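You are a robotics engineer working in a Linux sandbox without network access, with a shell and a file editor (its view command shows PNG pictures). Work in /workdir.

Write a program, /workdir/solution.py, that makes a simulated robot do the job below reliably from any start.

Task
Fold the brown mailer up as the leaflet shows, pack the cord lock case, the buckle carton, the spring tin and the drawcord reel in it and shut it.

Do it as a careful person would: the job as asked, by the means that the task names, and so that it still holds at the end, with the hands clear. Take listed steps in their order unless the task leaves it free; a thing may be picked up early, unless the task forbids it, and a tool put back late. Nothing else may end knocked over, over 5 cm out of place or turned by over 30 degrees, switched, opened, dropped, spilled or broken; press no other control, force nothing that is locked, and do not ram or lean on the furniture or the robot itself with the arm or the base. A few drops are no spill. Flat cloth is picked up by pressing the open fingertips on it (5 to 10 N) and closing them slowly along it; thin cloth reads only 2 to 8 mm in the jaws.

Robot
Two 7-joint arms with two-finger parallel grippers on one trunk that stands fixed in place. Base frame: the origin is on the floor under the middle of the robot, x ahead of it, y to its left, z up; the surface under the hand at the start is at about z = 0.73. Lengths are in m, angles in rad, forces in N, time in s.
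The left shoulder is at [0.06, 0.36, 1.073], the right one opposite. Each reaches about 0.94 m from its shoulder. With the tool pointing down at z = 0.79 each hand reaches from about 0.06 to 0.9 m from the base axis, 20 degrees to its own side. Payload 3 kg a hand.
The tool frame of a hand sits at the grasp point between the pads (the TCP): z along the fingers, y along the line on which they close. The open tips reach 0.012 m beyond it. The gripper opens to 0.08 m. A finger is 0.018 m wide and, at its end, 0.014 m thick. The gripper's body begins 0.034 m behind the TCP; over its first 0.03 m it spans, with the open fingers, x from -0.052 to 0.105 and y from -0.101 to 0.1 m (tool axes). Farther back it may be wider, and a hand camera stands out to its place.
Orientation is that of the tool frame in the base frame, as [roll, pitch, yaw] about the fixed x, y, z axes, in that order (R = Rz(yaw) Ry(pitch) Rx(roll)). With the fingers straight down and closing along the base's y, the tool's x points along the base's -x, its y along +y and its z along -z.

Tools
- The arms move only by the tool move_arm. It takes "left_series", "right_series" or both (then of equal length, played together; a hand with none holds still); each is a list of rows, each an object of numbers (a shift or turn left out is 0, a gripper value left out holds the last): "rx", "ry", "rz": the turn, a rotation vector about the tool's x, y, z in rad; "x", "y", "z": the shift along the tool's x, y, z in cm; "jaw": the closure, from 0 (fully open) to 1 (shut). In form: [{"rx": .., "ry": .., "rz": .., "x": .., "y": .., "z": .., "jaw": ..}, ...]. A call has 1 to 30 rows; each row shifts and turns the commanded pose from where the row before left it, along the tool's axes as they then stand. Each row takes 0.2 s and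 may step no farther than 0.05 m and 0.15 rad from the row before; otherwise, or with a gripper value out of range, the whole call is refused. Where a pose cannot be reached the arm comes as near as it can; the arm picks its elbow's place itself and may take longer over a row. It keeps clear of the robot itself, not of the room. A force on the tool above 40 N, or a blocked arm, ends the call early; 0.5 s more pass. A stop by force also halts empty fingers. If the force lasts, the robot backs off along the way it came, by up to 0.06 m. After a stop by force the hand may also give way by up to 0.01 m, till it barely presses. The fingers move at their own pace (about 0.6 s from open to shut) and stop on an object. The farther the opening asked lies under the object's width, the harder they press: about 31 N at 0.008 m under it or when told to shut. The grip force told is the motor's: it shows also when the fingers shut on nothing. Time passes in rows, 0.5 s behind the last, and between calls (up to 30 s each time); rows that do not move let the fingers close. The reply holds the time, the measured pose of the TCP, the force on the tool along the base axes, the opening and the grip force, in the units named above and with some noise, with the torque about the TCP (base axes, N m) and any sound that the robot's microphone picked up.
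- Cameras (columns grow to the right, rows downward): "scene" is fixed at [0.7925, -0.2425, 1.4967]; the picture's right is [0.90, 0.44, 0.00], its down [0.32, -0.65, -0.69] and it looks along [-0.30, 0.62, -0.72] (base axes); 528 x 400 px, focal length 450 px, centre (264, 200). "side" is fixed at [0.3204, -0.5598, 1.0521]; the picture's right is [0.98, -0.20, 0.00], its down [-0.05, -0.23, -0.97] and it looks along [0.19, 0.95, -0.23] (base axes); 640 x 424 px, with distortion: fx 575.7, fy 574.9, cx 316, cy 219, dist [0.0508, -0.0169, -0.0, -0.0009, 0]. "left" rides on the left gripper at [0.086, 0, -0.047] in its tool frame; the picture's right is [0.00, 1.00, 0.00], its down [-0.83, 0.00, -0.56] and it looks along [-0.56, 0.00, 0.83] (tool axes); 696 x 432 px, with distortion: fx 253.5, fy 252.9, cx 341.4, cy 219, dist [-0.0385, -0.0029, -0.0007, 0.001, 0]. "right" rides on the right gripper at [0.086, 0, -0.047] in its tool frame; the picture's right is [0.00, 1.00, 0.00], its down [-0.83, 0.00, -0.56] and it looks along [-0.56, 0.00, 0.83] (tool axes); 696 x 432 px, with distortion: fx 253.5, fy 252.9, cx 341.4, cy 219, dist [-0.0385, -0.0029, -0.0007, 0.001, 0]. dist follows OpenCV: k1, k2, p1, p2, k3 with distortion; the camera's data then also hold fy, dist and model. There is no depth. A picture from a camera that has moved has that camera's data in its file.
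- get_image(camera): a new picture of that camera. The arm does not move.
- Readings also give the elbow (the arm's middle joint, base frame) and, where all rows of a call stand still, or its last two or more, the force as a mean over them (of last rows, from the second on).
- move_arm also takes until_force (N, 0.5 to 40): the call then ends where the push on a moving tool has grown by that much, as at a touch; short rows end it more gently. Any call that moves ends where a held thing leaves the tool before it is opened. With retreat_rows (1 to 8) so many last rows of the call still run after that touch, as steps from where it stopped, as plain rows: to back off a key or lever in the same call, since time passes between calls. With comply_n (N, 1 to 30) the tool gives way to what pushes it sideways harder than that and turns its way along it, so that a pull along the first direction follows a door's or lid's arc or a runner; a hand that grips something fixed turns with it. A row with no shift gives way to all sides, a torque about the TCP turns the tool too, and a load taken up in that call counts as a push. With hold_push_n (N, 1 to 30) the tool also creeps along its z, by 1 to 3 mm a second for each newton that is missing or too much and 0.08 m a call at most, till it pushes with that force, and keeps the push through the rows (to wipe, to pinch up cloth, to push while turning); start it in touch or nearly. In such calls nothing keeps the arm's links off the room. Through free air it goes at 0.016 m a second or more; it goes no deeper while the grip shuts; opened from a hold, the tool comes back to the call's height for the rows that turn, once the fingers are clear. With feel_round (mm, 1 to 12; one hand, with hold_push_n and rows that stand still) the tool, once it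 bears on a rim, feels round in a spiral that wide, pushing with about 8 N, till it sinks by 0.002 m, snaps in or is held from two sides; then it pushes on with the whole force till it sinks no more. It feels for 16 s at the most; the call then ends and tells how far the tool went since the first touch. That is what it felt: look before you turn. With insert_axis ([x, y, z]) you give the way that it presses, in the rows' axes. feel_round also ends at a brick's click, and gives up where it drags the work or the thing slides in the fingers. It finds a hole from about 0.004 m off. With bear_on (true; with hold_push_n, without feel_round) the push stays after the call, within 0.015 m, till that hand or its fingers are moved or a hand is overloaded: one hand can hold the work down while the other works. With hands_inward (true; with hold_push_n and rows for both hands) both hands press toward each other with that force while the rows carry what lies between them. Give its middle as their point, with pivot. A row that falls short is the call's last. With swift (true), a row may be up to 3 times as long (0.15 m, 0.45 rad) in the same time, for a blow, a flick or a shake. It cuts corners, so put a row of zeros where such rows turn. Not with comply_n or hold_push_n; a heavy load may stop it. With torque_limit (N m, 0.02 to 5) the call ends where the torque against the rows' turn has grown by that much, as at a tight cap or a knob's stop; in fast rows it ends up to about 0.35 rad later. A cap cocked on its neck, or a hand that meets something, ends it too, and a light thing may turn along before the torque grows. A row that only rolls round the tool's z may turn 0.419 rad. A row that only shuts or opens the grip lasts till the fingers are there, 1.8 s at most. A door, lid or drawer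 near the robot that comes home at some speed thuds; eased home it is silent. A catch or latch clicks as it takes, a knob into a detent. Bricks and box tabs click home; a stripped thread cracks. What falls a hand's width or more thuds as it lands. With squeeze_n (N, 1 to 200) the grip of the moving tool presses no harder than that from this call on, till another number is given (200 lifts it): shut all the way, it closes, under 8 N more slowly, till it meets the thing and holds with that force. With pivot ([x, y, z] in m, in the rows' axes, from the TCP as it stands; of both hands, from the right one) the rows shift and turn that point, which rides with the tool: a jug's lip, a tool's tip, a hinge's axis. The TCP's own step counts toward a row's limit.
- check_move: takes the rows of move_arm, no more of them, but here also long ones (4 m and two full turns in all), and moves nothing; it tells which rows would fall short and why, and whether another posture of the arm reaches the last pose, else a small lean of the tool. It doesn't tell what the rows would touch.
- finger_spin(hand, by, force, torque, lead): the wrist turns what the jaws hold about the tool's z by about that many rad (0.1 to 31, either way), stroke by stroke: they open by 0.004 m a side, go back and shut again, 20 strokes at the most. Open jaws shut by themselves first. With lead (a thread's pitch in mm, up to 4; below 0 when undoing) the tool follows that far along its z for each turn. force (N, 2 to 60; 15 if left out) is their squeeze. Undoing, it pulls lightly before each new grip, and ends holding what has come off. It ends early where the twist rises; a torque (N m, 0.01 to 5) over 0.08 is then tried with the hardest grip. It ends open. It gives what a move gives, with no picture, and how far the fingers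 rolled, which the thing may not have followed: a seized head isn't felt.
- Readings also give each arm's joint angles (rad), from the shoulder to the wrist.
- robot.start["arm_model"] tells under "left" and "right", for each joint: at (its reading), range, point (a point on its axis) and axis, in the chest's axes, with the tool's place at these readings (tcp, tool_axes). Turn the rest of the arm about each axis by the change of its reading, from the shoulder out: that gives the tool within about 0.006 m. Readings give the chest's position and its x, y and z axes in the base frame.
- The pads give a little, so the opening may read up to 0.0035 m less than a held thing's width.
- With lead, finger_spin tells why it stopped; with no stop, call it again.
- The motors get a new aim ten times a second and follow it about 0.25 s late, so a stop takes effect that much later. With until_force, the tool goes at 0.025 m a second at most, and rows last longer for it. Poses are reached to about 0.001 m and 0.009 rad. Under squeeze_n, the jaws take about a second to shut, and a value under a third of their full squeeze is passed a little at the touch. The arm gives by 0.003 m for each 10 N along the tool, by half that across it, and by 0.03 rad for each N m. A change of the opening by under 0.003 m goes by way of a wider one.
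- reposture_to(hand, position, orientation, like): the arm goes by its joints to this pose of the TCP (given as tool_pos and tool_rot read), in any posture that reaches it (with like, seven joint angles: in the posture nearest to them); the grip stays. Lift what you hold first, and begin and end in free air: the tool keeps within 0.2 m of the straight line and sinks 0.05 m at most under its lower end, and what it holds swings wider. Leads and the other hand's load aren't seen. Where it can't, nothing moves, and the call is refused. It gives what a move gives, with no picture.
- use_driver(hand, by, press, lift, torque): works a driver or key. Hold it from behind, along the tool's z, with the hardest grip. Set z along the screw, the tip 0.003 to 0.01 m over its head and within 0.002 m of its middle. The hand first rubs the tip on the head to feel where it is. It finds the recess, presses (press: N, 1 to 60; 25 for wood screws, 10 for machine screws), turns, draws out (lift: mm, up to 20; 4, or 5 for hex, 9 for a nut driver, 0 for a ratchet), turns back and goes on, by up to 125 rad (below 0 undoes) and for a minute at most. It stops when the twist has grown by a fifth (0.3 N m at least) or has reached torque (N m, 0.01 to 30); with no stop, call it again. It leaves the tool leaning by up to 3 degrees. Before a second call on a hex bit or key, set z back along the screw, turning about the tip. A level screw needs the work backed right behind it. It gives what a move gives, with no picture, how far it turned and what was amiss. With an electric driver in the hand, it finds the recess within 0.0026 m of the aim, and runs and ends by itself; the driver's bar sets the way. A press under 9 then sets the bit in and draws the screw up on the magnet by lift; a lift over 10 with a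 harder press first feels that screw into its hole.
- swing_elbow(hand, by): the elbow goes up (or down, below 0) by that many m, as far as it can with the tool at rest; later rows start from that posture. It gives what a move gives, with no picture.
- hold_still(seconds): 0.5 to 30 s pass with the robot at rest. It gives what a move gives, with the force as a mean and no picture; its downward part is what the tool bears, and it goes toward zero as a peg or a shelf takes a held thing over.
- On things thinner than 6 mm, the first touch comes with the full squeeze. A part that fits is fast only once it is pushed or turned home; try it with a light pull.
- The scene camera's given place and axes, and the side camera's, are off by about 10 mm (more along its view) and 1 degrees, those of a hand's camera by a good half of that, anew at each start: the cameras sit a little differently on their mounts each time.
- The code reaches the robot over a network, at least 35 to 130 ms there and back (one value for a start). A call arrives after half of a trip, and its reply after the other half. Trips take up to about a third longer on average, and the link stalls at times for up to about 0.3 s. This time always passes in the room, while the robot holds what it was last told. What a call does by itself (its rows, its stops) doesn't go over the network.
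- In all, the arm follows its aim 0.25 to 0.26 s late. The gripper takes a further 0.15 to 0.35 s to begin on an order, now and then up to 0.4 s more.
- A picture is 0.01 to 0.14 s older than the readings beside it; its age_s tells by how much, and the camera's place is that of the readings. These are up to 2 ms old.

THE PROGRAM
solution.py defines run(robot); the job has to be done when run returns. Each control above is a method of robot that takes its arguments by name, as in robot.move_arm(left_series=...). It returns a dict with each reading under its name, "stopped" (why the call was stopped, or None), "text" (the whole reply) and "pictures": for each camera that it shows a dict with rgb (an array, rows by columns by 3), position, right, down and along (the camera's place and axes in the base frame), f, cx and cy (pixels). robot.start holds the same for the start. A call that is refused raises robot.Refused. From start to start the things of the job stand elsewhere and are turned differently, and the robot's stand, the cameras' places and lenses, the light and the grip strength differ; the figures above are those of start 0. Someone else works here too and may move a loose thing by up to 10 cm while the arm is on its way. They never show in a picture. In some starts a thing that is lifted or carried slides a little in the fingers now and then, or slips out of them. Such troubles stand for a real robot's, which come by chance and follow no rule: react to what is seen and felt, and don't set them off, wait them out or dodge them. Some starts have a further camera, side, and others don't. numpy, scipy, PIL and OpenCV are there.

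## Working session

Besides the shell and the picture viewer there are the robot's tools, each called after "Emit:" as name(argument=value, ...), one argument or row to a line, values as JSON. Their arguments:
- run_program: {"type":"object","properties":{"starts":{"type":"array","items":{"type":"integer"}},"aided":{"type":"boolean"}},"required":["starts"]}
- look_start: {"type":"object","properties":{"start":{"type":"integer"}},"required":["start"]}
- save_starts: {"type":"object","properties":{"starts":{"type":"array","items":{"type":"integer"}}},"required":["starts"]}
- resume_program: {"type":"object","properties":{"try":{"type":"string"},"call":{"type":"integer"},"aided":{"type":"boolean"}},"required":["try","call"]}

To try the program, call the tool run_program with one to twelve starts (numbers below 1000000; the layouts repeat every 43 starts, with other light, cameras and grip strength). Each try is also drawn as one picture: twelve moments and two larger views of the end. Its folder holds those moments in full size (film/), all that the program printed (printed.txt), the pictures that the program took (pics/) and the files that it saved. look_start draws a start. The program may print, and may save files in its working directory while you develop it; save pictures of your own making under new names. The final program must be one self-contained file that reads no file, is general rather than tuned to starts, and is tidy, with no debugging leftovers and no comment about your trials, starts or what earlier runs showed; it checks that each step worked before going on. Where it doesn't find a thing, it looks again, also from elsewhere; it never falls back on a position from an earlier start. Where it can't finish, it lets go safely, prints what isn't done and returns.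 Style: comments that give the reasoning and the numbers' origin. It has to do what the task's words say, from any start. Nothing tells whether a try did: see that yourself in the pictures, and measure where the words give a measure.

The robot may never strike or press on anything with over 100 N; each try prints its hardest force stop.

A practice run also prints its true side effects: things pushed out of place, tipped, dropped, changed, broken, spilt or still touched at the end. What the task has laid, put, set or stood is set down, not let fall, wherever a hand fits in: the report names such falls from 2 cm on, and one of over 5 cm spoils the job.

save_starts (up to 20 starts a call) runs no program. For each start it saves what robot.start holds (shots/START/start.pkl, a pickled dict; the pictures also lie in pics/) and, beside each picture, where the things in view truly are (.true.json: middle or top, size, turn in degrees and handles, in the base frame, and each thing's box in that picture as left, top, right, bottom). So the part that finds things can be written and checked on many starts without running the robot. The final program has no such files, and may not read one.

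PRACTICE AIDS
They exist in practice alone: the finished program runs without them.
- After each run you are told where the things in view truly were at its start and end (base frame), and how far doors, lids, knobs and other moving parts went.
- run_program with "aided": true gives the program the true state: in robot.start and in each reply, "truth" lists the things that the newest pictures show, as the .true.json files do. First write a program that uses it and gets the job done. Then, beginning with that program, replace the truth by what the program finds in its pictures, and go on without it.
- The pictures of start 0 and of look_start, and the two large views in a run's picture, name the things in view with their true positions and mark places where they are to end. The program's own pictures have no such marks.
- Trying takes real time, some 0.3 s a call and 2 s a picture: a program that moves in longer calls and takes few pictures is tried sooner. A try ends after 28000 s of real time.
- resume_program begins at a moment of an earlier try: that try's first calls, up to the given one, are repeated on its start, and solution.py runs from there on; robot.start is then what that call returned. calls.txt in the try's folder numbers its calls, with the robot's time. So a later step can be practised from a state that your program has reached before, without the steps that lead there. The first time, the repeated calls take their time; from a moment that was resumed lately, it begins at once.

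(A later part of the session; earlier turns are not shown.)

```bash
cd /workdir; cat src/d_arm.py
```

```text
# ---------------------------------------------------------------- the arms

OTHER = {'left': 'right', 'right': 'left'}
SIDE = {'left': -1, 'right': 1}  # the side of the mailer that each hand works on
TIP = 12.2  # the fingertips reach this far beyond the TCP; they are 18 wide and 13.5 thick

# The hand as balls in the tool frame (x, y, z, radius): body, camera, wrist and, last, three for the fingers.
HAND = np.array([(0, y, z, r) for y in (-78, -40, 0, 40, 78) for z, r in ((-54, 26), (-78, 31))]
                + [(94, 0, -59, 22), (60, 0, -78, 12), (-40, 0, -60, 22), (0, -68, -122, 30), (0, 90, -100, 20)]
                + [(0, 0, -125, 48), (0, 0, -170, 50), (0, 0, -215, 55), (0, 0, -250, 50)]
                + [(0, 0, -8, 22), (0, -45, -12, 22), (0, 45, -12, 22)], float)
# The balls on the arm: three on its column, two on its shoulder, then upper arm, elbow, forearm and wrist.
LINK_RADII = vec(85, 72, 72, 72, 72, 70, 70, 85, 80, 65, 60, 55, 55, 45, 45, 60)
UPPER_ARM, WRIST, FLANGE, FINGERS = 5, 11, 16, -3  # where these parts begin among an arm's balls


def hand_balls(p, R):
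    return p[:, None] + HAND[:, :3] @ R.transpose(0, 2, 1), HAND[:, 3]


def some(balls, first, end):
    return balls[0][:, first:end], balls[1][first:end]


def damped_step(Jt, error):
    return (Jt @ np.linalg.solve(Jt.transpose(0, 2, 1) @ Jt + 4e-4 * np.eye(6), error[:, :, None]))[:, :, 0]


class Arm:
    """One arm's kinematics in the base frame, for many postures (rows of joint angles) at once."""

    def __init__(self, model, chest, chest_axes):
        C = np.array(chest_axes).T
        self.zero = np.array(model['at'])
        self.low, self.high = np.array(model['range']).T
        self.points, self.tcp = ((np.array(model[key]) @ C.T + chest) * 1000 for key in ('point', 'tcp'))
        self.axes = np.array([unit(C @ axis) for axis in model['axis']])
        self.tool = Rotation.from_matrix(C @ np.array(model['tool_axes']).T).as_matrix()
        self.skew = np.array([np.cross(np.eye(3), axis) for axis in self.axes])

    def forward(self, q):
        """The tool's position and axes, and each joint's point and axis."""
        angles = (q - self.zero)[:, :, None, None]
        turns = np.eye(3) + np.sin(angles) * self.skew + (1 - np.cos(angles)) * (self.skew @ self.skew)
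        R, t, points, directions = np.broadcast_to(np.eye(3), (len(q), 3, 3)), np.zeros((len(q), 3)), [], []
        for i in range(7):
            points.append(R @ self.points[i] + t)
            directions.append(R @ self.axes[i])
            R = R @ turns[:, i]
            t = points[-1] - R @ self.points[i]
        return R @ self.tcp + t, R @ self.tool, np.stack(points, 1), np.stack(directions, 1)

    def solve(self, q, p, R, rounds=4):
        """Damped least squares toward the pose; returns the postures and how far each stays off (mm)."""
        for k in range(rounds + 1):
            at, turned, points, directions = self.forward(q)
            error = np.hstack([(p - at) / 1000, Rotation.from_matrix(R @ turned.transpose(0, 2, 1)).as_rotvec()])
            if k == rounds or np.abs(error).max() < 2e-4:
                break
            Jt = np.concatenate([np.cross(directions, (at[:, None] - points) / 1000), directions], 2)
            change = damped_step(Jt, error)
            # A joint at the end of its range is left out, so that the others make up for it.
            stuck = np.where(change > 0, q >= self.high, q <= self.low)
            if stuck.any():
                change = damped_step(Jt * ~stuck[:, :, None], error)
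            q = np.clip(q + change / np.maximum(1, 2 * np.abs(change).max(1, keepdims=True)), self.low, self.high)
        return q, 1000 * np.linalg.norm(error[:, :3], axis=1) + 100 * np.linalg.norm(error[:, 3:], axis=1)

    def postures(self, p, R):
        """Different postures that reach the pose, from seeds with the elbow swung round and the wrist turned."""
        x, y, _ = p - self.points[0]
        bearing = np.arctan2(y, x) * self.axes[0][2]
        seeds = [[bearing + swing, 0.3, -0.8 * swing, 2.0, 0, 0.8, wrist]
                 for swing in np.arange(-1.6, 1.7, 0.4) for wrist in (-2.9, -0.8, 1.3)]
        q, error = self.solve(np.clip(seeds, self.low, self.high), p, R, 25)
        kept = []
        for posture in q[error < 0.5]:
            if all(np.abs(posture - other).max() > 0.15 for other in kept):
                kept.append(posture)
        return np.array(kept).reshape(-1, 7)

    def balls(self, q):
        """The arm's links, from the shoulder on, and the hand."""
        p, R, points, directions = self.forward(q.reshape(-1, 7))
        shoulder, elbow, wrist = points[:, 1], points[:, 3], points[:, 5]
        forearm = directions[:, 4] * np.sign(np.sum(directions[:, 4] * (wrist - elbow), 1))[:, None]
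        links = [shoulder - below * Z for below in (290, 200, 110)] + [shoulder + s * directions[:, 1] for s in (-65, 65)]
        links += [(shoulder + points[:, 2]) / 2, points[:, 2], elbow + 45 * directions[:, 3], elbow - 45 * directions[:, 3],
                  wrist - 280 * forearm, wrist - 200 * forearm]
        links += [wrist - back * forearm + aside * directions[:, 5] for back in (0, 100) for aside in (-55, 55)] + [wrist]
        centres, radii = hand_balls(p, R)
        return np.concatenate([np.stack(links, 1), centres], 1), np.r_[LINK_RADII, radii]

    def own_clearance(self, balls):
        """The least distance from the trunk, of the links from the table and of the hand from the shoulder."""
        centres, radii = balls
        trunk = np.hypot(centres[:, :, 0] + 30, centres[:, :, 1]) - 40 - radii
        table = centres[:, :, 2] - TABLE - 20 - radii
        shoulder = np.linalg.norm(centres - vec(*self.points[0, :2], 1000), axis=2) - 90 - radii
        return np.hstack([trunk[:, UPPER_ARM:], table[:, UPPER_ARM:FLANGE], shoulder[:, WRIST:]]).min(1)


UNREACHABLE = 150  # the cost of a way that no posture can follow


def passed(start, goal):
    """The postures that a swing passes, for each row of starts and goals."""
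    return start[:, None] + (goal - start)[:, None] * np.linspace(0.08, 0.92, 11)[:, None]


class Hands:
    """Moves the hands along waypoints, which are given in each hand's own frame of work."""

    def __init__(self, robot):
        self.robot, self.reply = robot, robot.start
        start = robot.start
        self.arm = {hand: Arm(start['arm_model'][hand], start['chest position'], start['chest axes']) for hand in OTHER}
        # Rows are steps from the commanded pose, so that pose is kept track of.
        self.aim = {hand: self.measured(hand) for hand in OTHER}
        self.came_from = dict(self.aim)  # where the last swing ended: a way out if the hand is held up
        self.frame = {hand: (np.eye(3), TABLE * Z) for hand in OTHER}
        self.room = None
        self.high = 200  # the height at which the hands travel
        self.clicks = 0
        self.shunned = {hand: [] for hand in OTHER}  # postures in which the arm was held up

    # ---- readings

    def measured(self, hand):
        return (np.array(self.reply[hand + '_tool_pos']) * 1000,
                Rotation.from_euler('xyz', self.reply[hand + '_tool_rot']).as_matrix())

    def joints(self, hand):
        return np.array([self.reply[hand + '_joint angles']])

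    def balls(self, hand):
        return self.arm[hand].balls(self.joints(hand))

    def width(self, hand):
        return self.reply[hand + '_width'] * 1000

    def force(self, hand):
        return self.frame[hand][0].T @ self.reply[hand + '_ft_force']

    def to_base(self, hand, waypoint):
        R, t = self.frame[hand]
        return t + R @ waypoint[0], R @ waypoint[1]

    def to_frame(self, hand, pose):
        R, t = self.frame[hand]
        return R.T @ (pose[0] - t), R.T @ pose[1]

    def pose(self, hand):
        return self.to_frame(hand, self.aim[hand])

    def short(self, hand):
        """How far the hand is held back from its commanded place."""
        return self.to_frame(hand, self.measured(hand))[0] - self.pose(hand)[0]

    def set_frame(self, hand, place):
        self.frame[hand] = rot(Z, place['yaw']), vec(place['x'], place['y'], TABLE)

    # ---- straight moves

    def rows(self, ways, step, turn):
        """For each row: the number of the waypoint it leads to, each hand's row, and where the hands then are."""
        rows, at = [], {hand: self.aim[hand] for hand in ways}
        for number, waypoints in enumerate(zip(*ways.values())):
            goals = [self.to_base(hand, waypoint) for hand, waypoint in zip(ways, waypoints)]
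            count = max(len(between(at[hand], goal, step, turn)) for hand, goal in zip(ways, goals))
            for poses in zip(*[between(at[hand], goal, step, turn, count) for hand, goal in zip(ways, goals)]):
                row = {}
                for hand, waypoint, pose in zip(ways, waypoints, poses):
                    (p, R), at[hand] = at[hand], pose
                    values = np.r_[R.T @ (pose[0] - p) / 10, Rotation.from_matrix(R.T @ pose[1]).as_rotvec()]
                    row[hand] = dict(zip(('x', 'y', 'z', 'rx', 'ry', 'rz'), values.tolist()))
                    if len(waypoint) > 2 and waypoint[2] is not None:
                        row[hand]['jaw'] = float(np.clip(1 - waypoint[2] / 80, 0, 1))
                rows.append((number, row, dict(at)))
        return rows

    def together(self, ways, step=45, turn=0.145, again=2, **options):
        """Moves each given hand along its way, at most step mm and turn rad to a row."""
        rows = self.rows(ways, step, turn)
        for first in range(0, len(rows), 30):
            part = rows[first:first + 30]
            if 'left' in ways and self.room:
                self.keep_elbow_off_wall([at['left'] for _, _, at in part])
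            self.reply = self.robot.move_arm(**{hand + '_series': [row[hand] for _, row, _ in part] for hand in ways},
                                             **options)
            self.clicks += self.reply['text'].count('click')
            self.aim.update(part[-1][2])
            if self.reply['stopped']:
                return self.after_stop(ways, part, step, turn, again, options)
        for hand in ways:
            if np.linalg.norm(self.short(hand)) > 17:
                self.take_aim(ways)
                self.shun([hand])
                raise Trouble(f'the {hand} hand fell short')

    def keep_elbow_off_wall(self, poses):
        """The elbow drifts as the hand moves. Where it would meet the wall, it is first swung up and away."""
        for _ in range(6):
            series = [self.joints('left')]
            for pose in poses:
                series.append(self.arm['left'].solve(series[-1], *pose)[0])
            clearance = self.room.clearance(some(self.arm['left'].balls(np.vstack(series)), UPPER_ARM, WRIST))
            if clearance.min() > min(3, clearance[0] - 1):
                return
            self.reply = self.robot.swing_elbow(hand='left', by=0.012)
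        self.shun(['left'])
        raise Trouble('the left elbow would meet the wall')

    def shun(self, hands):
        for hand in hands:
            self.shunned[hand].append(self.joints(hand))

    def take_aim(self, hands):
        self.aim.update({hand: self.measured(hand) for hand in hands})

    def after_stop(self, ways, part, step, turn, again, options):
        """A stop sets the commanded poses to where the hands are. A jolt passes, so the move is taken up again."""
        why, meant = self.reply['stopped'], dict(self.aim)
        self.take_aim(OTHER)
        if 'blocked' in why:
            self.shun(ways)
        # Card that gives way in the jaws is reported as having left them.
        gave_way = 'left the tool' in why and all(self.width(hand) > 1.5 for hand in OTHER if f'{hand} hand' in why)
        if not (again > 0 and 'force' in why or again > -4 and gave_way):
            raise Trouble(why)
        row = re.search(r'row (\d+)', why)
        number = min(part[:int(row[1])] if row else part,
                     key=lambda row: sum(np.linalg.norm(row[2][hand][0] - self.aim[hand][0]) for hand in ways))[0]
        for hand in set(OTHER) - set(ways):
            if np.linalg.norm(meant[hand][0] - self.aim[hand][0]) > 3:
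                self.go(hand, [self.to_frame(hand, meant[hand])], step=4, again=0)
        self.together({hand: way[number:] for hand, way in ways.items()}, step, turn, again - 1, **options)

    def go(self, hand, way, **options):
        self.together({hand: way}, **options)

    def grip(self, hand, opening, squeeze=200):
        self.go(hand, [(*self.pose(hand), opening)], squeeze_n=squeeze)

    def shift(self, hand, *shifts, **options):
        p, R = self.pose(hand)
        self.go(hand, [(p + shift, R) for shift in np.cumsum(shifts, axis=0)], **options)

    def press(self, hand, newtons):
        """Sinks till the hand bears on the work with about this force; the arm gives by 1 mm for each 3 N or so."""
        for _ in range(4):
            missing = newtons - self.force(hand)[2]
            depth = min(5, missing / 3.3, 12 - self.short(hand)[2])
            if depth < 1:
                return
            self.shift(hand, -depth * Z, 0 * Z, step=2)

    def rise(self, hand):
        """Straight up, and upright once it is clear: leaning, the wrist might come too near the shoulder."""
        p, R = self.pose(hand)
        if p[2] < self.high - 1:
            way = [(vec(p[0], p[1], min(p[2] + 45, self.high)), R), self.over((p, R))]
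            try:
                self.go(hand, way)
            except Trouble:
                self.go(hand, way[1:] if self.give_way(OTHER[hand]) else [self.to_frame(hand, self.came_from[hand])])

    def give_way(self, hand):
        """If the hand is aloft and near the other arm, it moves off by 100 mm; tells whether it did."""
        (ours, radii), (theirs, sizes) = self.balls(hand), self.balls(OTHER[hand])
        apart = ours[0, WRIST:, None] - theirs[0]
        gaps = np.linalg.norm(apart, axis=2) - radii[WRIST:, None] - sizes
        if gaps.min() > 60 or self.pose(hand)[0][2] < self.high - 20:
            return False
        away = unit(apart.reshape(-1, 3)[gaps.argmin()] * vec(1, 1, 0))
        self.shift(hand, self.frame[hand][0].T @ (100 * away))
        return True

    def wait(self, seconds):
        self.reply = self.robot.hold_still(seconds=seconds)

    # ---- choosing postures
    # Straight moves keep the posture that they begin in, so each way begins with a swing to the
    # posture that follows it best: clear of the joints' limits, the room and the other arm.

    def over(self, waypoint):
        return vec(*waypoint[0][:2], max(self.high, waypoint[0][2])), upright(waypoint[1])

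    def crowding(self, hand, q, others):
        """The cost of coming near anything, for each series of postures."""
        balls = self.arm[hand].balls(q)
        cost = np.maximum(0, 20 - self.arm[hand].own_clearance(balls)) ** 2 / 60
        if self.room:
            # The robot keeps clear of itself, but not of the room.
            clearance = self.room.clearance(some(balls, UPPER_ARM, FINGERS))
            cost += np.maximum(0, 25 - clearance) ** 2 / 60 + UNREACHABLE * (clearance < -5)
        if others:
            # It stops at a gap of 5 mm or less between these balls.
            apart = gap(balls, others)
            cost += np.maximum(0, 40 - apart) ** 2 / 200 + 1.5 * np.maximum(0, 14 - apart)
        return cost.reshape(len(q), -1).max(1)

    def plan(self, hand, way, others=None, leave_room=None):
        """The best series of postures for the way, beginning and ending above it, and its cost.

        others: balls to keep clear of all the way; leave_room: balls that the other arm sweeps afterward.
        """
        arm, at = self.arm[hand], self.to_base(hand, self.over(way[0]))
        series = [arm.postures(*at)]
        if not len(series[0]):
            return None, np.inf
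        cost = np.zeros(len(series[0]))
        ends = []
        for waypoint in [*way, backed_off(way[-1]), self.over(backed_off(way[-1]))]:
            for at in between(at, self.to_base(hand, waypoint), 60, 0.25):
                q, error = arm.solve(series[-1], *at)
                cost = np.maximum(cost, np.where(error > 1, 30 * error, 0))
                series.append(q)
            ends.append(len(series) - 1)
        q, now = np.stack(series, 1), self.joints(hand)
        slack = np.minimum(q - arm.low, arm.high - q).min(1)
        cost += 200 * (np.maximum(0, 0.25 - slack) ** 2).sum(1)
        # A joint that jumps tells of a singular pose; the arm itself tends to keep its third joint near 0.
        cost += 20 * np.maximum(0, np.abs(np.diff(q, axis=1)).max((1, 2)) - 0.45) + 2 * np.abs(q[:, :, 2]).mean(1)
        # With the wrist straight, the elbow has to swing to turn the hand, and it is hard to tell how far.
        cost += 20 * np.maximum(0, 0.3 - np.abs(q[:, :, 5]).min(1))
        cost += 10 * sum(np.abs(q - bad).max(2).min(1) < 0.3 for bad in self.shunned[hand])
        # A crowded swing to the start counts for little, since a detour can be taken.
        cost += 0.2 * np.abs(q[:, 0] - now).max(1) + np.minimum(4, self.crowding(hand, passed(now, q[:, 0]), others))
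        cost += self.crowding(hand, q, others)
        if leave_room:
            cost += self.crowding(hand, q[:, ends[-3], None], leave_room)
        return q[np.argmin(cost)], cost.min()

    def detour(self, hand, goal, others):
        """The postures to swing through: the goal, and before it one raised or turned aside if that gives more room."""
        arm, now, goal = self.arm[hand], self.joints(hand), goal[None]
        direct = self.crowding(hand, passed(now, goal), others)[0]
        if direct < 1.5:
            return goal
        vias = [now[0] + share * (goal - now)[0] + vec(turn, -lift, 0, bend, 0, 0, 0) for share in (0, 0.5, 1)
                for turn in (-0.7, 0, 0.7) for lift in (0, 0.4, 0.8) for bend in (-0.5, 0, 0.4)]
        vias = np.clip(vias, arm.low + 0.1, arm.high - 0.1)
        q = np.hstack([passed(now, vias), vias[:, None], passed(vias, goal)])
        lowest = arm.forward(q.reshape(-1, 7))[0][:, 2].reshape(len(q), -1).min(1) - TABLE
        cost = 1 + self.crowding(hand, q, others) + np.maximum(0, self.high - 30 - lowest)
        if min(direct, cost.min()) > UNREACHABLE:
            raise Trouble(f'the {hand} arm has no room to swing')
        return goal if direct < cost.min() else np.vstack([vias[np.argmin(cost)], goal])

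    def swing(self, hand, way, leave_room=None):
        """Brings the hand above the way's start."""
        self.rise(hand)
        others = self.balls(OTHER[hand])
        series, cost = self.plan(hand, way, others, leave_room)
        if cost > UNREACHABLE:
            raise OutOfReach(f'the {hand} arm cannot reach')
        postures = self.detour(hand, series[0], others)
        for q, p, R in zip(postures, *self.arm[hand].forward(postures)[:2]):
            self.reply = self.robot.reposture_to(hand=hand, position=(p / 1000).tolist(), like=q.tolist(),
                                                 orientation=Rotation.from_matrix(R).as_euler('xyz').tolist())
            self.aim[hand] = self.came_from[hand] = p, R
            if self.reply['stopped']:
                self.take_aim(OTHER)
                raise Trouble(self.reply['stopped'])

    def sweep(self, hand, way):
        """The balls that the arm would sweep along the way."""
        q, _ = self.plan(hand, way)
        return None if q is None else self.arm[hand].balls(q)
```

```bash
cd /workdir; cat src/f_items.py; cat dev/build.sh
```

```text
# ---------------------------------------------------------------- handling the items
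# The left hand does this, since the items lie on its side. A grasp is given in the item's
# frame (x along its length) as the tool's axes and the width that the jaws will read.

GRASP_HEIGHT = 11 + TIP  # the fingertips reach halfway down an item
CARRY_HEIGHT = 45 + TIP  # it is carried 12 mm above the others, so that it has not far to fall


def grasp_pose(item, grasp, height):
    """A leaning hand aims its fingertips at the item, not its TCP."""
    R = rot(Z, item['yaw']) @ grasp[0]
    return vec(item['x'] - 18 * R[0, 2], item['y'] - 18 * R[1, 2], TABLE + height), R


def at_item(bot, item, grasp, height):
    """The waypoint, in the left hand's frame of work, that has this grasp over the item."""
    return bot.to_frame('left', grasp_pose(item, grasp, height))


def reach_of(name):
    length, width, _ = ITEMS[name]
    return length / 2 if is_round(name) else np.hypot(length, width) / 2


def outline_of(name, item):
    length, width, _ = ITEMS[name]
    angles = np.arange(0, 360, 15)
    ring = np.column_stack([cos(angles), sin(angles), 0 * angles])
    ring = ring if is_round(name) else ring / np.abs(ring).max(1, keepdims=True)
    return (ring * vec(length, width, 0) / 2) @ rot(Z, item['yaw']).T + vec(item['x'], item['y'], TABLE + 20)


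def grasp_margin(bot, name, grasp):
    """How much room the hand has at this grasp: from the wall, the leaflet, the mailer, the other items
    and the end of its reach (the wrist, 215 mm behind the TCP, gets 790 mm from the shoulder)."""
    p, R = grasp_pose(bot.items[name], grasp, GRASP_HEIGHT)
    body = some(hand_balls(p[None], R[None]), 0, FINGERS)
    around = np.vstack([outline_of(other, place) for other, place in bot.items.items() if other != name]
                       + [in_room(EDGE_POINTS, bot.state)])
    margin = min(bot.room.clearance(body)[0], gap(body, (around, vec(0)))[0],
                 765 - np.hypot(*(p - 215 * R[:, 2] - bot.arm['left'].points[0])[:2]))
    x, y, _ = np.abs((around - p) @ upright(R)).T
    # The fingers stand 8 mm off the item and are 13.5 mm thick; 5 mm from them is as good as 10 from a wall.
    return min(margin, 5 + np.maximum(x - 9, y - grasp[1] / 2 - 21.5).min())


def plain_grasps(name):
    """Upright, across the length: the way the item goes into the mailer."""
    return [(down(rot(Z, turn) @ Y), ITEMS[name][0]) for turn in range(0, 360, 30 if is_round(name) else 180)]


def awkward_grasps(name):
    """Also across the width, askew (the jaws turn the item straight) and leaning."""
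    length, width, _ = ITEMS[name]
    turns = range(0, 360, 15) if is_round(name) else [t + d for t in range(0, 360, 90) for d in (0, -15, 15)]
    return [(rot(Z, turn) @ lean(Y, tilt) @ down(Y), length if abs(cos(turn)) > 0.7 else width)
            for turn in turns for tilt in (0, -15, 15, -30, 28)]


def pick(bot, name, grasps, onward):
    """Takes the item with the grasp that suits both it and the way onward(grasp); returns that grasp."""
    def way(grasp):
        item = bot.items[name]
        clear = {**item, 'x': min(item['x'], 740), 'y': min(item['y'], bot.room.wall - 130)}  # where the hand can turn
        return [at_item(bot, place, grasp, z) for place, z in
                ((clear, 150), (item, 130), (item, GRASP_HEIGHT), (item, CARRY_HEIGHT), (clear, CARRY_HEIGHT))] + onward(grasp)

    def effort(grasp):
        return max(0, 15 - grasp_margin(bot, name, grasp)) + 4 * np.linalg.norm(grasp[0][:2, 2])

    bot.release('left')
    for _ in range(3):
        grasp = min(sorted(grasps, key=effort)[:6], key=lambda grasp: effort(grasp) + bot.plan('left', way(grasp))[1])
        bot.clear_for('left', way(grasp))
        bot.swing('left', way(grasp))
        bot.go('left', [(*w, min(80, grasp[1] + 16)) for w in way(grasp)[:2]])
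        # A last look from close by, since someone may have moved it.
        was = bot.items[name]
        if not bot.spot(name, [bot.shot('left')], (was['x'] - 110, was['x'] + 110, was['y'] - 110, was['y'] + 110)):
            del bot.items[name]
            raise Trouble(f'the {name} is no longer there')
        item = bot.items[name]
        item['yaw'] = was['yaw'] + wrap(2 * (item['yaw'] - was['yaw'])) / 2
        if near(was, item, 15, 15):
            break
    else:
        raise Trouble(f'the {name} does not stay put')
    above, low, *lifted = way(grasp)[1:5]
    bot.go('left', [above, moved(low, z=30)])
    bot.go('left', [low], step=8, again=0)
    bot.grip('left', 0)
    if abs(bot.width('left') - grasp[1]) > 6:
        raise Trouble(f'the {name} is not in the jaws')
    bot.go('left', lifted, step=18)
    return grasp


def still_held(bot, name, grasp):
    if abs(bot.width('left') - grasp[1]) > 6:
        raise Trouble(f'the {name} has slipped out')


def swept_by_blank(bot):
    """Level points that the blank passes over on its way to the place of work."""
    if bot.state.get('back', 0) > 40:
        return in_room(EDGE_POINTS, bot.state)[:, :2]
    places = carry_places(bot.state, bot.first_place) + carry_places(bot.first_place, bot.place)
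    points = [in_room(EDGE_POINTS, place)[::6, :2] for place in places]
    # The camera of the hand that holds the lid down comes low beside it, and so do the fingers that raise the left flap.
    return np.vstack(points + [vec(bot.first_place['x'] + 165, bot.first_place['y'] + 190)]
                     + [vec(bot.place['x'] + x, bot.place['y'] + y) for x in (-50, -28, -6) for y in (230, 262)])


def badly_placed(bot, name, swept):
    item = bot.items[name]
    return (np.hypot(*(swept - (item['x'], item['y'])).T).min() < reach_of(name) + 8
            or max(grasp_margin(bot, name, grasp) for grasp in plain_grasps(name)) < 8)


def free_spot(bot, name, swept):
    """A place with room all round, where the item can lie with its length ahead."""
    def worth(spot):
        others = [distance(spot, item) for other, item in bot.items.items() if other != name]
        clear = np.hypot(*(swept - (spot['x'], spot['y'])).T).min()
        return min(others + [115, 2 * clear]) - 0.03 * distance(spot, bot.items[name])

    room = bot.room
    return max(({'x': x, 'y': y, 'yaw': 0} for x in np.arange(max(room.edge + 50, 380), 760, 15)
                for y in np.arange(bot.place['y'] + 200, room.wall - 124, 15)
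                if x < room.foot(y + vec(-50, 0, 50)).min() - 100), key=worth)


def shift_item(bot, name, swept):
    """Sets the item down in a free place."""
    spot = free_spot(bot, name, swept)

    def onward(grasp):
        item = bot.items[name]
        ahead = np.degrees(np.arctan2(grasp[0][1, 1], grasp[0][0, 1]))
        askew = wrap(4 * ahead) / 4
        yaw = item['yaw'] + wrap(2 * (-(ahead if is_round(name) else askew) - item['yaw'])) / 2
        return [at_item(bot, {**spot, 'yaw': yaw}, grasp, z) for z in (CARRY_HEIGHT, GRASP_HEIGHT + 1)]

    bot.set_frame('left', ROOM)
    grasp = pick(bot, name, awkward_grasps(name), onward)
    way = onward(grasp)
    bot.go('left', way[:-1], step=35)
    bot.go('left', way[-1:], step=9, again=0)
    still_held(bot, name, grasp)
    bot.grip('left', min(80, grasp[1] + 14))
    bot.rise('left')
    bot.items[name] = spot


def find_missing(bot, names):
    for name in names:
        if name not in bot.items:
            bot.search(name)


def make_room(bot):
    """Moves the items that lie where the blank is to go, or where they are hard to grasp."""
    find_missing(bot, ITEMS)
    swept = swept_by_blank(bot)
    for name in ITEMS:
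        if badly_placed(bot, name, swept):
            shift_item(bot, name, swept)


# Two rows, seen from the front wall, filled from the right. The upright lid keeps the hand from the back row,
# so an item for it is set down in the middle and pushed. name: where it is set down, up to which x and y the floor
# is still bare, and the fingers' x, y and opening as they push it.
PACKING = {'spring tin': ((33, -4), (78, 48), [(33, -38, 14), (33, -32, 14), (47, -3, 14)]),
           'cord lock case': ((-22, -6), (22, 48), [(-22, -41, 20), (-22, -3, 20)]),
           'buckle carton': ((23, -23), (78, -1), [(-26, -23, 0), (-5, -23, 0)]),
           'drawcord reel': ((-33, -23), (0, -1), [])}


def fingers(x, y, z, opening=None):
    """Upright in the mailer, closing along its length; z is the fingertips' height."""
    return vec(x, y, z + TIP), down(-Y), opening


def put_in(bot, name, x, y):
    def onward(grasp):
        # Round the lid's left wing, then over the wall (61 mm) in front of the lid.
        p, R = at_item(bot, bot.items[name], grasp, CARRY_HEIGHT)
        return [(vec(-270, np.clip(p[1], -60, 120), p[2]), R), fingers(-270, -22, 45), fingers(-160, -22, 45),
                fingers(-160, -22, 85), fingers(x, -22, 85), fingers(x, y, 66), fingers(x, y, 30), fingers(x, y, 18)]

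    bring(bot, bot.place)
    find_missing(bot, [name])
    if max(grasp_margin(bot, name, grasp) for grasp in plain_grasps(name)) < 3:
        shift_item(bot, name, swept_by_blank(bot))
    bot.set_frame('left', bot.state)
    grasp = pick(bot, name, plain_grasps(name), onward)
    way = onward(grasp)
    del bot.items[name]
    bot.go('left', way[:-2], step=35)
    # The hand's body clears the walls by 3 mm with the fingertips at 18; the item is then 4 mm above the base.
    bot.go('left', way[-2:], step=9, again=0)
    still_held(bot, name, grasp)
    bot.grip('left', grasp[1] + 6)
    bot.packed.append(name)


def fallen_in(shot, state, bare):
    """The x, y and yaw in the mailer of whatever hides the part of its floor that should be bare, or None."""
    xs, ys = np.arange(-78, bare[0]), np.arange(-46, bare[1])
    grid = np.stack(np.broadcast_arrays(xs[:, None], ys, 24), 2) @ rot(Z, state['yaw']).T + vec(state['x'], state['y'], TABLE)
    patch = np.uint8(sample(shot.brown, shot.pixels(grid)) < 0.5)
    for operation, size in ((cv2.MORPH_CLOSE, 11), (cv2.MORPH_OPEN, 15)):
        patch = cv2.morphologyEx(patch, operation, np.ones((size, size)), borderValue=0)
    if patch.sum() < 450:  # a third of the smallest item's top
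        return None
    (column, row), _, angle = cv2.minAreaRect(cv2.findNonZero(patch))
    return xs[0] + row, ys[0] + column, wrap(-4 * angle) / 4


def draw_into_place(bot, name):
    """If the item has slipped out over the mailer, it may lie in the next one's way or lean on a wall. The
    fingertips bear on its top and draw it to where it belongs; another look tells whether it has followed."""
    goal, bare, _ = PACKING[name]
    for attempt in range(3):
        bot.approach('left', [fingers(-20, -30, bot.high)])
        lying = fallen_in(bot.shot('left'), bot.state, bare)
        if lying is None:
            return
        x, y, yaw = lying
        # The hand's body has to keep off the lid, which lets it turn by 20 degrees.
        yaw = 0 if is_round(name) else np.clip(yaw, -20, 20)
        if attempt and np.hypot(x - goal[0], y - goal[1]) < 7 and abs(yaw) < 8:
            break
        x, y, top = np.clip(x, -62, 62), np.clip(y, -40, -4), 2 * HALF_CARD + ITEMS[name][2]
        way = [(vec(x, y, z + TIP), rot(Z, yaw) @ down(-Y), 6) for z in (90, 50, top)]
        bot.go('left', way[:2])
        bot.go('left', way[2:], step=5, again=0)
        bot.press('left', 6)
        z = bot.pose('left')[0][2] - TIP
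        bot.go('left', [fingers(*goal, z), fingers(*goal, z + 6), fingers(goal[0], -22, 90)], step=7, again=0)
    bot.packed.append(name)


def pack(bot, name):
    (x, y), _, pushes = PACKING[name]
    if name not in bot.items and name not in bot.packed:
        draw_into_place(bot, name)
    if name not in bot.packed:
        put_in(bot, name, x, y)
    elif pushes:
        bot.approach('left', [fingers(x, -22, 90)])
    else:
        return
    # The fingertips pass over the item at 32 and push it at 18.
    way = [fingers(x, y, 32)]
    if pushes:
        way += [fingers(*pushes[0][:2], 32, pushes[0][2])] * 3 + [fingers(*p[:2], 18, p[2]) for p in pushes]
    bot.go('left', way, step=12)
    p, R = bot.pose('left')
    bot.go('left', [(p + vec(0, -3, 15), R), (vec(p[0], -22, 90), R), (vec(p[0], -30, bot.high), R)])
    bot.look(['left'])
#!/bin/bash
# [SLOW="{'expr':(chunk,[cams])}"] build.sh final | LAST AID ATTEMPTS [run step]
cd /workdir
if [ "$1" = final ]; then cat src/[a-z]_*.py > solution.py; else
python3 - "$@" <<'P'
import sys,glob,os,pickle
a=sys.argv[1:]; t=open('dev/tail.py').read()
for k,v in dict(LAST=a[0],AID=a[1],ATTEMPTS=a[2],RESUME=repr((a[3],int(a[4]))) if len(a)>3 else 'None',SLOW=os.environ.get('SLOW','{}'),EXTRA=open(os.environ['EXTRA']).read() if 'EXTRA' in os.environ else '').items(): t=t.replace(f'__{k}__',v)
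open('solution.py','w').write(''.join(open(f).read() for f in sorted(glob.glob('src/[a-z]_*.py')))+t)
if len(a)>3:
    L=pickle.load(open(f'runs/{a[3]}/log.pkl','rb')); n=len(open(f'runs/{a[3]}/calls.txt').read().strip().split('\n'))
    last=int([l for l in open(f'runs/{a[3]}/dbg.txt') if '=== end' in l][-1].split(']')[0][1:]); n=int(open(f'runs/{a[3]}/calls.txt').read().strip().split('\n')[-1].split()[0])
    print('resume at call',n-last+L['marks'][int(a[4])]['n'])
P
fi
python3 -m py_compile solution.py
```

```bash
cd /workdir; cat dev/tail.py; cat dev/x_inj2.py; cat dev/s.sh dev/ov.sh; sed -n 1,60p src/a_geo.py
```

```text
# ================= DEV ONLY =================
import pickle, time, json, os, sys, linecache
SLOW = __SLOW__
np.set_printoptions(precision=1, suppress=True, linewidth=200)
LAST = __LAST__
RESUME = __RESUME__
AID = __AID__
TN = {'front wall': 'front', 'back wall': 'back', 'tuck flap': 'tuck', 'left lid wing': 'left wing', 'right lid wing': 'right wing'}
AB = {'base': 'R', 'front': 'F', 'back': 'B', 'lid': 'L', 'tuck': 'T'}
for s_ in ('left', 'right'):
    for a_, b_ in (('outer wall', 'O'), ('wall top', 'P'), ('inner wall', 'I'), ('front ear', 'fe'), ('back ear', 'be'), ('wing', 'W')): AB[s_ + ' ' + a_] = s_[0] + b_
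DBG = []
def dbg(*a): DBG.append(' '.join(map(str, a)))
_print = print
print = dbg
class Count:
    def __init__(s, robot): s._r = robot; s.n = 0; s.Refused = robot.Refused; s.start = robot.start; s.T = {}; s.fresh = set(); s.note(robot.start); s.clock = 0
    def note(s, r):
        t = r.get('truth') or []; t = t['things'] if isinstance(t, dict) else t
        s.T.update({x['name']: x for x in t}); s.fresh = {x['name'] for x in t}; s.clock = float((re.search(r'(?:clock|time)\D{0,4}([\d.]+)', r.get('text', '')) or [0, s.__dict__.get('clock', 0)])[1])
    def __getattr__(s, name):
        def call(**kw):
            s.n += 1; r = getattr(s._r, name)(**kw); s.note(r)
            notes = [l for l in r['text'].split('\n') if l and not l.startswith(('clock', 'left_', 'right_', 'chest', 'left joints allow', 'right joints allow', 'stopped', 'stops so far', 'picture'))]
            if notes and name != 'get_image': dbg(f'[{s.n}] NOTE', notes)
            if r.get('stopped'): dbg(f'[{s.n}] STOP', r['stopped'][:150])
            return r
        return call
    def true(s):
        m = s.T.get('brown mailer')
        if not m: return None
        st = {'x': m['centre'][0] * 1000, 'y': m['centre'][1] * 1000, 'yaw': m['yaw'], 'base': m['tilt']}
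        for n, t in s.T.items():
            k = TN.get(n[13:], n[13:])
            if 'now' in t and k in AB: st[k] = t['now']
        return st
_Bot = Bot
class Bot(_Bot):
    def say(s, *a): dbg(f'[{s.robot.n}]', *a)
    def angles(s, hand):
        t = s.robot.true()
        if not t: return ''
        m = s.robot.T['brown mailer']; R, o = s.frame[hand]; d = R.T @ (np.array(m['centre']) * 1000 - o)
        return ' '.join(f"{AB[k]}={v:.0f}{'' if any(TN.get(n[13:], n[13:]) == k for n in s.robot.fresh) else '?'}" for k, v in t.items() if k in AB and k != 'base' and abs(v) > 2.5) + f" M({d[0]:.0f},{d[1]:.0f},{d[2]:.0f}) y{wrap(m['yaw'] - np.degrees(np.arctan2(R[1, 0], R[0, 0]))):.0f} t{m['tilt']}"
    def together(s, ways, *a, **kw):
        f = sys._getframe(1)
        while f.f_code.co_name in ('go', 'grip', 'shift', 'rise', 'together'): f = f.f_back
        src = linecache.getline('solution.py', f.f_lineno).strip(); n = len(next(iter(ways.values())))
        for key, (chunk, cams) in SLOW.items():
            if not kw.pop('whole', 0) and n > chunk and eval(key, {'fn': f.f_code.co_name, 'src': src, 'n': n, **f.f_locals}):
                for i in range(0, n, chunk):
                    s.together({h: w[i:i + chunk] for h, w in ways.items()}, *a, **kw)
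                    for c in cams: s.robot.get_image(camera=c); s.say("      pic", s.angles("left"))
                return
        try: super().together(ways, *a, **kw)
        finally:
            for h in ways: s.say('   ', f'{f.f_code.co_name}:{f.f_lineno}', h[0], np.round(s.pose(h)[0]).astype(int), 'e', s.short(h), 'F', s.force(h), 'w', round(s.width(h), 1), '|', s.angles(h), 'q', np.array2string(s.joints(h)[0], precision=2))
    def swing(s, hand, way, leave_room=None):
        s.lastplan = None
        try: super().swing(hand, way, leave_room)
        except Exception: s.say('   swing FAILED', hand, s.lastplan and s.lastplan[1], s.joints(hand)); raise
        q, c = s.lastplan
        s.say('   swing', hand[0], f'cost {c:.1f}', q[0], '' if np.abs(q[0] - s.joints(hand)[0]).max() < 0.15 else f'DIFFERS {s.joints(hand)[0]}')
    def plan(s, *a):
        s.lastplan = super().plan(*a); return s.lastplan
    def shot(s, hand, picture=None):
        picture = s.robot.get_image(camera=hand)['pictures'][hand]
        s.taken.append(dict(n=s.robot.n, hand=hand, reply={k: v for k, v in s.reply.items() if k.startswith(('left', 'right'))}, true=s.robot.true(), things={k: v for k, v in s.robot.T.items() if k in ITEMS}))
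        return super().shot(hand, picture)
    def report(s, t, share, prior, doubt, hands):
        e = {k: wrap(s.state.get(k, 0) - t.get(k, 0)) if k not in 'xy' else s.state[k] - t[k] for k in s.state}
        d = rot(Z, -t['yaw']) @ vec(e['x'], e['y'], 0)
        s.say('LOOK', ''.join(h[0] for h in hands), f"{share:.2f} err({d[0]:.1f},{d[1]:.1f}) {e['yaw']:.1f}", ' '.join(f'{AB[k]}{s.state[k]:.0f}({e[k]:+.0f})' for k in e if k in AB and (abs(e[k]) > 2.5 or k in doubt)))
        return e, d
    def look(s, hands, doubt=None):
        prior = dict(s.state); t0 = time.time(); fail = None
        try: super().look(hands, doubt)
        except Trouble as e: fail = e
        t = s.robot.true(); s.looks.append(dict(n=s.robot.n, count=len(hands), prior=prior, doubt=doubt or {}, got=dict(s.state), share=SHARE[0]))
        if t:
            e, d = s.report(t, SHARE[0], prior, doubt or {}, hands)
            if AID and (fail or np.abs(d).max() > 4 or abs(e['yaw']) > 2.5 or any(abs(e[k]) > 12 and not ('ear' in k and min(s.state[k], t.get(k, 0)) > 55) for k in (doubt or {}))):
                s.say('!!! AIDED', fail); fail = None; s.expect({k: v for k, v in t.items() if k in 'x y yaw' or k in (doubt or {})})
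                for h in hands: s.set_frame(h, s.state)
        else: s.say('LOOK', f'{SHARE[0]:.2f}', {AB.get(k, k): round(v) for k, v in s.state.items()})
        if fail: raise fail
    def spot(s, name, shots, area):
        ok = super().spot(name, shots, area); t = s.robot.T.get(name)
        if ok and t: i = s.items[name]; s.say('SPOT', name, f"({i['x']:.0f},{i['y']:.0f}) err({i['x'] - t['centre'][0] * 1000:.1f},{i['y'] - t['centre'][1] * 1000:.1f}) {0 if is_round(name) else wrap(2 * (i['yaw'] - t['yaw'])) / 2:.0f} score {i['score']:.2f}")
        else: s.say('SPOT', name, ok and s.items[name])
        return ok
SHARE = [0]; _fit = fit_mailer
def fit_mailer(*a):
    r = _fit(*a); SHARE[0] = r[1]; return r
KEEP = ('shunned', 'came_from', 'aim', 'frame', 'room', 'high', 'mount', 'state', 'items', 'holding', 'packed', 'settled', 'first_place', 'place')
def run(robot):
    t0 = time.time(); r = Count(robot); first = 0
    if RESUME:
        log = pickle.load(open(f'/workdir/runs/{RESUME[0]}/log.pkl', 'rb')); first = RESUME[1]
        r.start = {**robot.start, **log['model']}
    bot = Bot(r); bot.taken = []; bot.looks = []; marks = {}
    if RESUME:
        m = log['marks'][first]; room = Room.__new__(Room); room.__dict__ = m['room']; m['room'] = room; r.T = {**m.pop('T'), **r.T}; m.pop('n'); bot.__dict__.update(m)
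    try:
        for number, (name, step) in list(enumerate(STEPS))[first:LAST + 1]:
            bot.say(f'=== {number} {name} t={r.clock:.0f} real {time.time() - t0:.0f}')
            if number: marks[number] = pickle.loads(pickle.dumps({**{k: getattr(bot, k) for k in KEEP}, 'room': bot.room.__dict__, 'T': r.T, 'n': r.n}))
            if not achieve(bot, name, step): print('Not done:', name); break
            if number == 0:
                bot.say('room', bot.room.edge, bot.room.wall, bot.room.foot(bot.place['y']), bot.first_place, bot.place, bot.mount)
                if r.true(): bot.report(r.true(), 0, {}, {}, '')
        else:
            if LAST + 1 < len(STEPS): marks[LAST + 1] = pickle.loads(pickle.dumps({**{k: getattr(bot, k) for k in KEEP}, 'room': bot.room.__dict__, 'T': r.T, 'n': r.n}))
    finally:
        bot.say(f'=== end t={r.clock:.0f} real {time.time() - t0:.0f}', bot.angles('left'))
        open('dbg.txt', 'w').write('\n'.join(DBG) + '\n'); _print(DBG[-1][:60])
        pickle.dump(dict(marks=marks, taken=bot.taken, looks=bot.looks, mount=bot.mount, model={k: r.start[k] for k in ('arm_model', 'chest position', 'chest axes')}), open('log.pkl', 'wb'))
ATTEMPTS = __ATTEMPTS__

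__EXTRA__

POS={0: (448, 131, -64), 1: (407, 123, -76), 2: (510, 26, -126), 3: (573, 222, 127), 4: (500, 119, -157), 5: (419, 108, -68), 6: (447, 231, -178), 7: (448, 136, -129), 8: (416, 180, -114), 9: (499, 141, -46), 10: (393, 119, -79), 11: (592, 103, 160), 12: (372, 156, -92), 13: (483, 67, -59), 14: (445, 42, -105), 15: (559, 171, 37), 16: (457, 111, 151), 17: (532, 79, -78), 18: (334, 74, -91), 19: (561, 145, -144), 20: (464, 171, -118), 21: (497, 201, -149), 22: (480, 83, -106), 23: (490, 133, -97), 24: (426, 24, -117), 25: (576, 192, -145), 26: (431, 149, -72), 27: (461, 128, -147), 28: (497, 129, -98), 29: (566, 79, -153), 30: (456, 84, -53), 31: (478, 167, -109), 32: (492, 31, -87), 33: (571, 129, -99), 34: (552, 150, -81), 35: (527, 53, -159), 36: (588, 97, -178), 37: (550, 130, -69), 38: (539, 151, 162), 39: (427, 137, -32), 40: (438, 76, 142), 41: (464, 125, 144), 42: (490, 55, -160)}
PLAN={8: {'right': 1, 'lid': 92}, 9: {'left': 1, 'lid': 80}, 10: {'right': 1, 'drawcord reel': -45}, 11: {'left': 1, 'lid': 88}, 12: {'lid': 75}, 13: {'right': 1, 'left': 1}, 14: {'lid': 96}}
INJ={}
_survey=survey
def survey2(bot):
    _survey(bot); s=bot.state
    n=min(POS,key=lambda n:np.hypot(POS[n][0]-s['x'],POS[n][1]-s['y'])+abs(wrap(POS[n][2]-s['yaw']))); INJ.update(PLAN.get(n,{})); dbg('[0] layout',n,INJ)
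STEPS[0]=(STEPS[0][0],survey2)
_seat=seat_wall
def seat_wall(bot,hand,y):
    if INJ.pop(hand,None):
        bot.go(hand,on_side(SIDE[hand],[straddle(*p,y) for p in ((52,33,45),(57,28,40),(62,24,35),(67,22,30))]),step=4)
        bot.go(hand,on_side(SIDE[hand],[straddle(50,24,60,y)]*3+[straddle(50,80,60,y)]),step=10)
        raise Trouble('INJECTED curl')
    _seat(bot,hand,y)
_put=put_in
def put_in(bot,name,x,y):
    if name not in INJ: return _put(bot,name,x,y)
    go=bot.go
    def cut(hand,way,**kw):
        if sys._getframe(1).f_code.co_name=='put_in' and len(way)==6:
            xd=INJ.pop(name); go(hand,way[:4]+[fingers(xd,-22,85)],step=35); go(hand,[fingers(xd,-22,85,80)]*3); raise Trouble('INJECTED drop')
        return go(hand,way,**kw)
    bot.go=cut
    try: _put(bot,name,x,y)
    finally: del bot.go
_fallen=fallen_in
def fallen_in(*a):
    r=_fallen(*a); dbg('[0] fallen_in',r and np.round(r)); return r

_tuck=tuck_in; _on_tuck=on_tuck
def tuck_in(bot):
    global on_tuck
    kind=INJ.pop('lid',None)
    if not kind: return _tuck(bot)
    dbg('[0] INJECTED lid',kind)
    on_tuck=lambda x,slope,tuck,face:_on_tuck(x,slope,min(tuck,kind),face)
    try: _tuck(bot)
    finally: on_tuck=_on_tuck
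INJ['right']=1
#!/bin/bash
# s.sh run step [grep] : compact log of one step
sed -n "/=== $2 /,/=== [0-9e]/p" /workdir/runs/$1/dbg.txt | sed -E 's/ q \[.*//; s/ [A-Za-z]+=-?[0-9]+\?//g; s/ +/ /g; s/\[ /[/g; s/ \(the readings are from.*//' | grep -E "${3:-.}" | cut -c1-170
#!/bin/bash
# overview of a batch: troubles, stops, notes
for d in /workdir/runs/$1*; do echo "--- $(basename $d) $(grep -m1 '] room' $d/dbg.txt | sed -E "s/np.float64//g; s/\{'left.*//; s/'//g; s/, yaw: -90//g" | cut -d' ' -f2-)"; awk '/===/{step=$3; if($3=="end")print substr($0,1,150); next} /^[a-zA-Z]|STOP|NOTE/{ if($0 ~ /heard: click, click.\]/) next; sub(/; the commanded pose.*/,""); sub(/\(the readings.*/,""); print "  " step": " substr($0,1,140)}' $d/dbg.txt; done
import re

import cv2
import numpy as np
from scipy.spatial.transform import Rotation

# ---------------------------------------------------------------- geometry
# Lengths are in mm and angles in degrees; only the robot's calls use m and rad.
# A pose is (position, rotation matrix); a waypoint may add the jaws' opening.

X, Y, Z = np.eye(3)
TABLE = 730.0


class Trouble(Exception):
    """A step's check failed; the step is let go of and tried again."""


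class OutOfReach(Trouble):
    """No posture follows the way; it may help to set the mailer more exactly in its place."""


def vec(*parts):
    return np.array(parts, float)


def sin(angle):
    return np.sin(np.radians(angle))


def cos(angle):
    return np.cos(np.radians(angle))


def wrap(angle):
    return (angle + 180) % 360 - 180


def unit(v):
    return np.asarray(v, float) / np.linalg.norm(v)


def rot(axis, angle):
    x, y, z = unit(axis)
    k = np.array([[0, -z, y], [z, 0, -x], [-y, x, 0]])
    return np.eye(3) + sin(angle) * k + (1 - cos(angle)) * k @ k


def axes(along, closing):
    """Tool axes from the way the fingers point and the line on which they close."""
    z = unit(along)
    y = unit(closing - z * (closing @ z))
    return np.column_stack([np.cross(y, z), y, z])


def down(camera):
    """Fingers straight down, with the hand's camera on the given side."""
    return axes(-Z, np.cross(-Z, camera))
```

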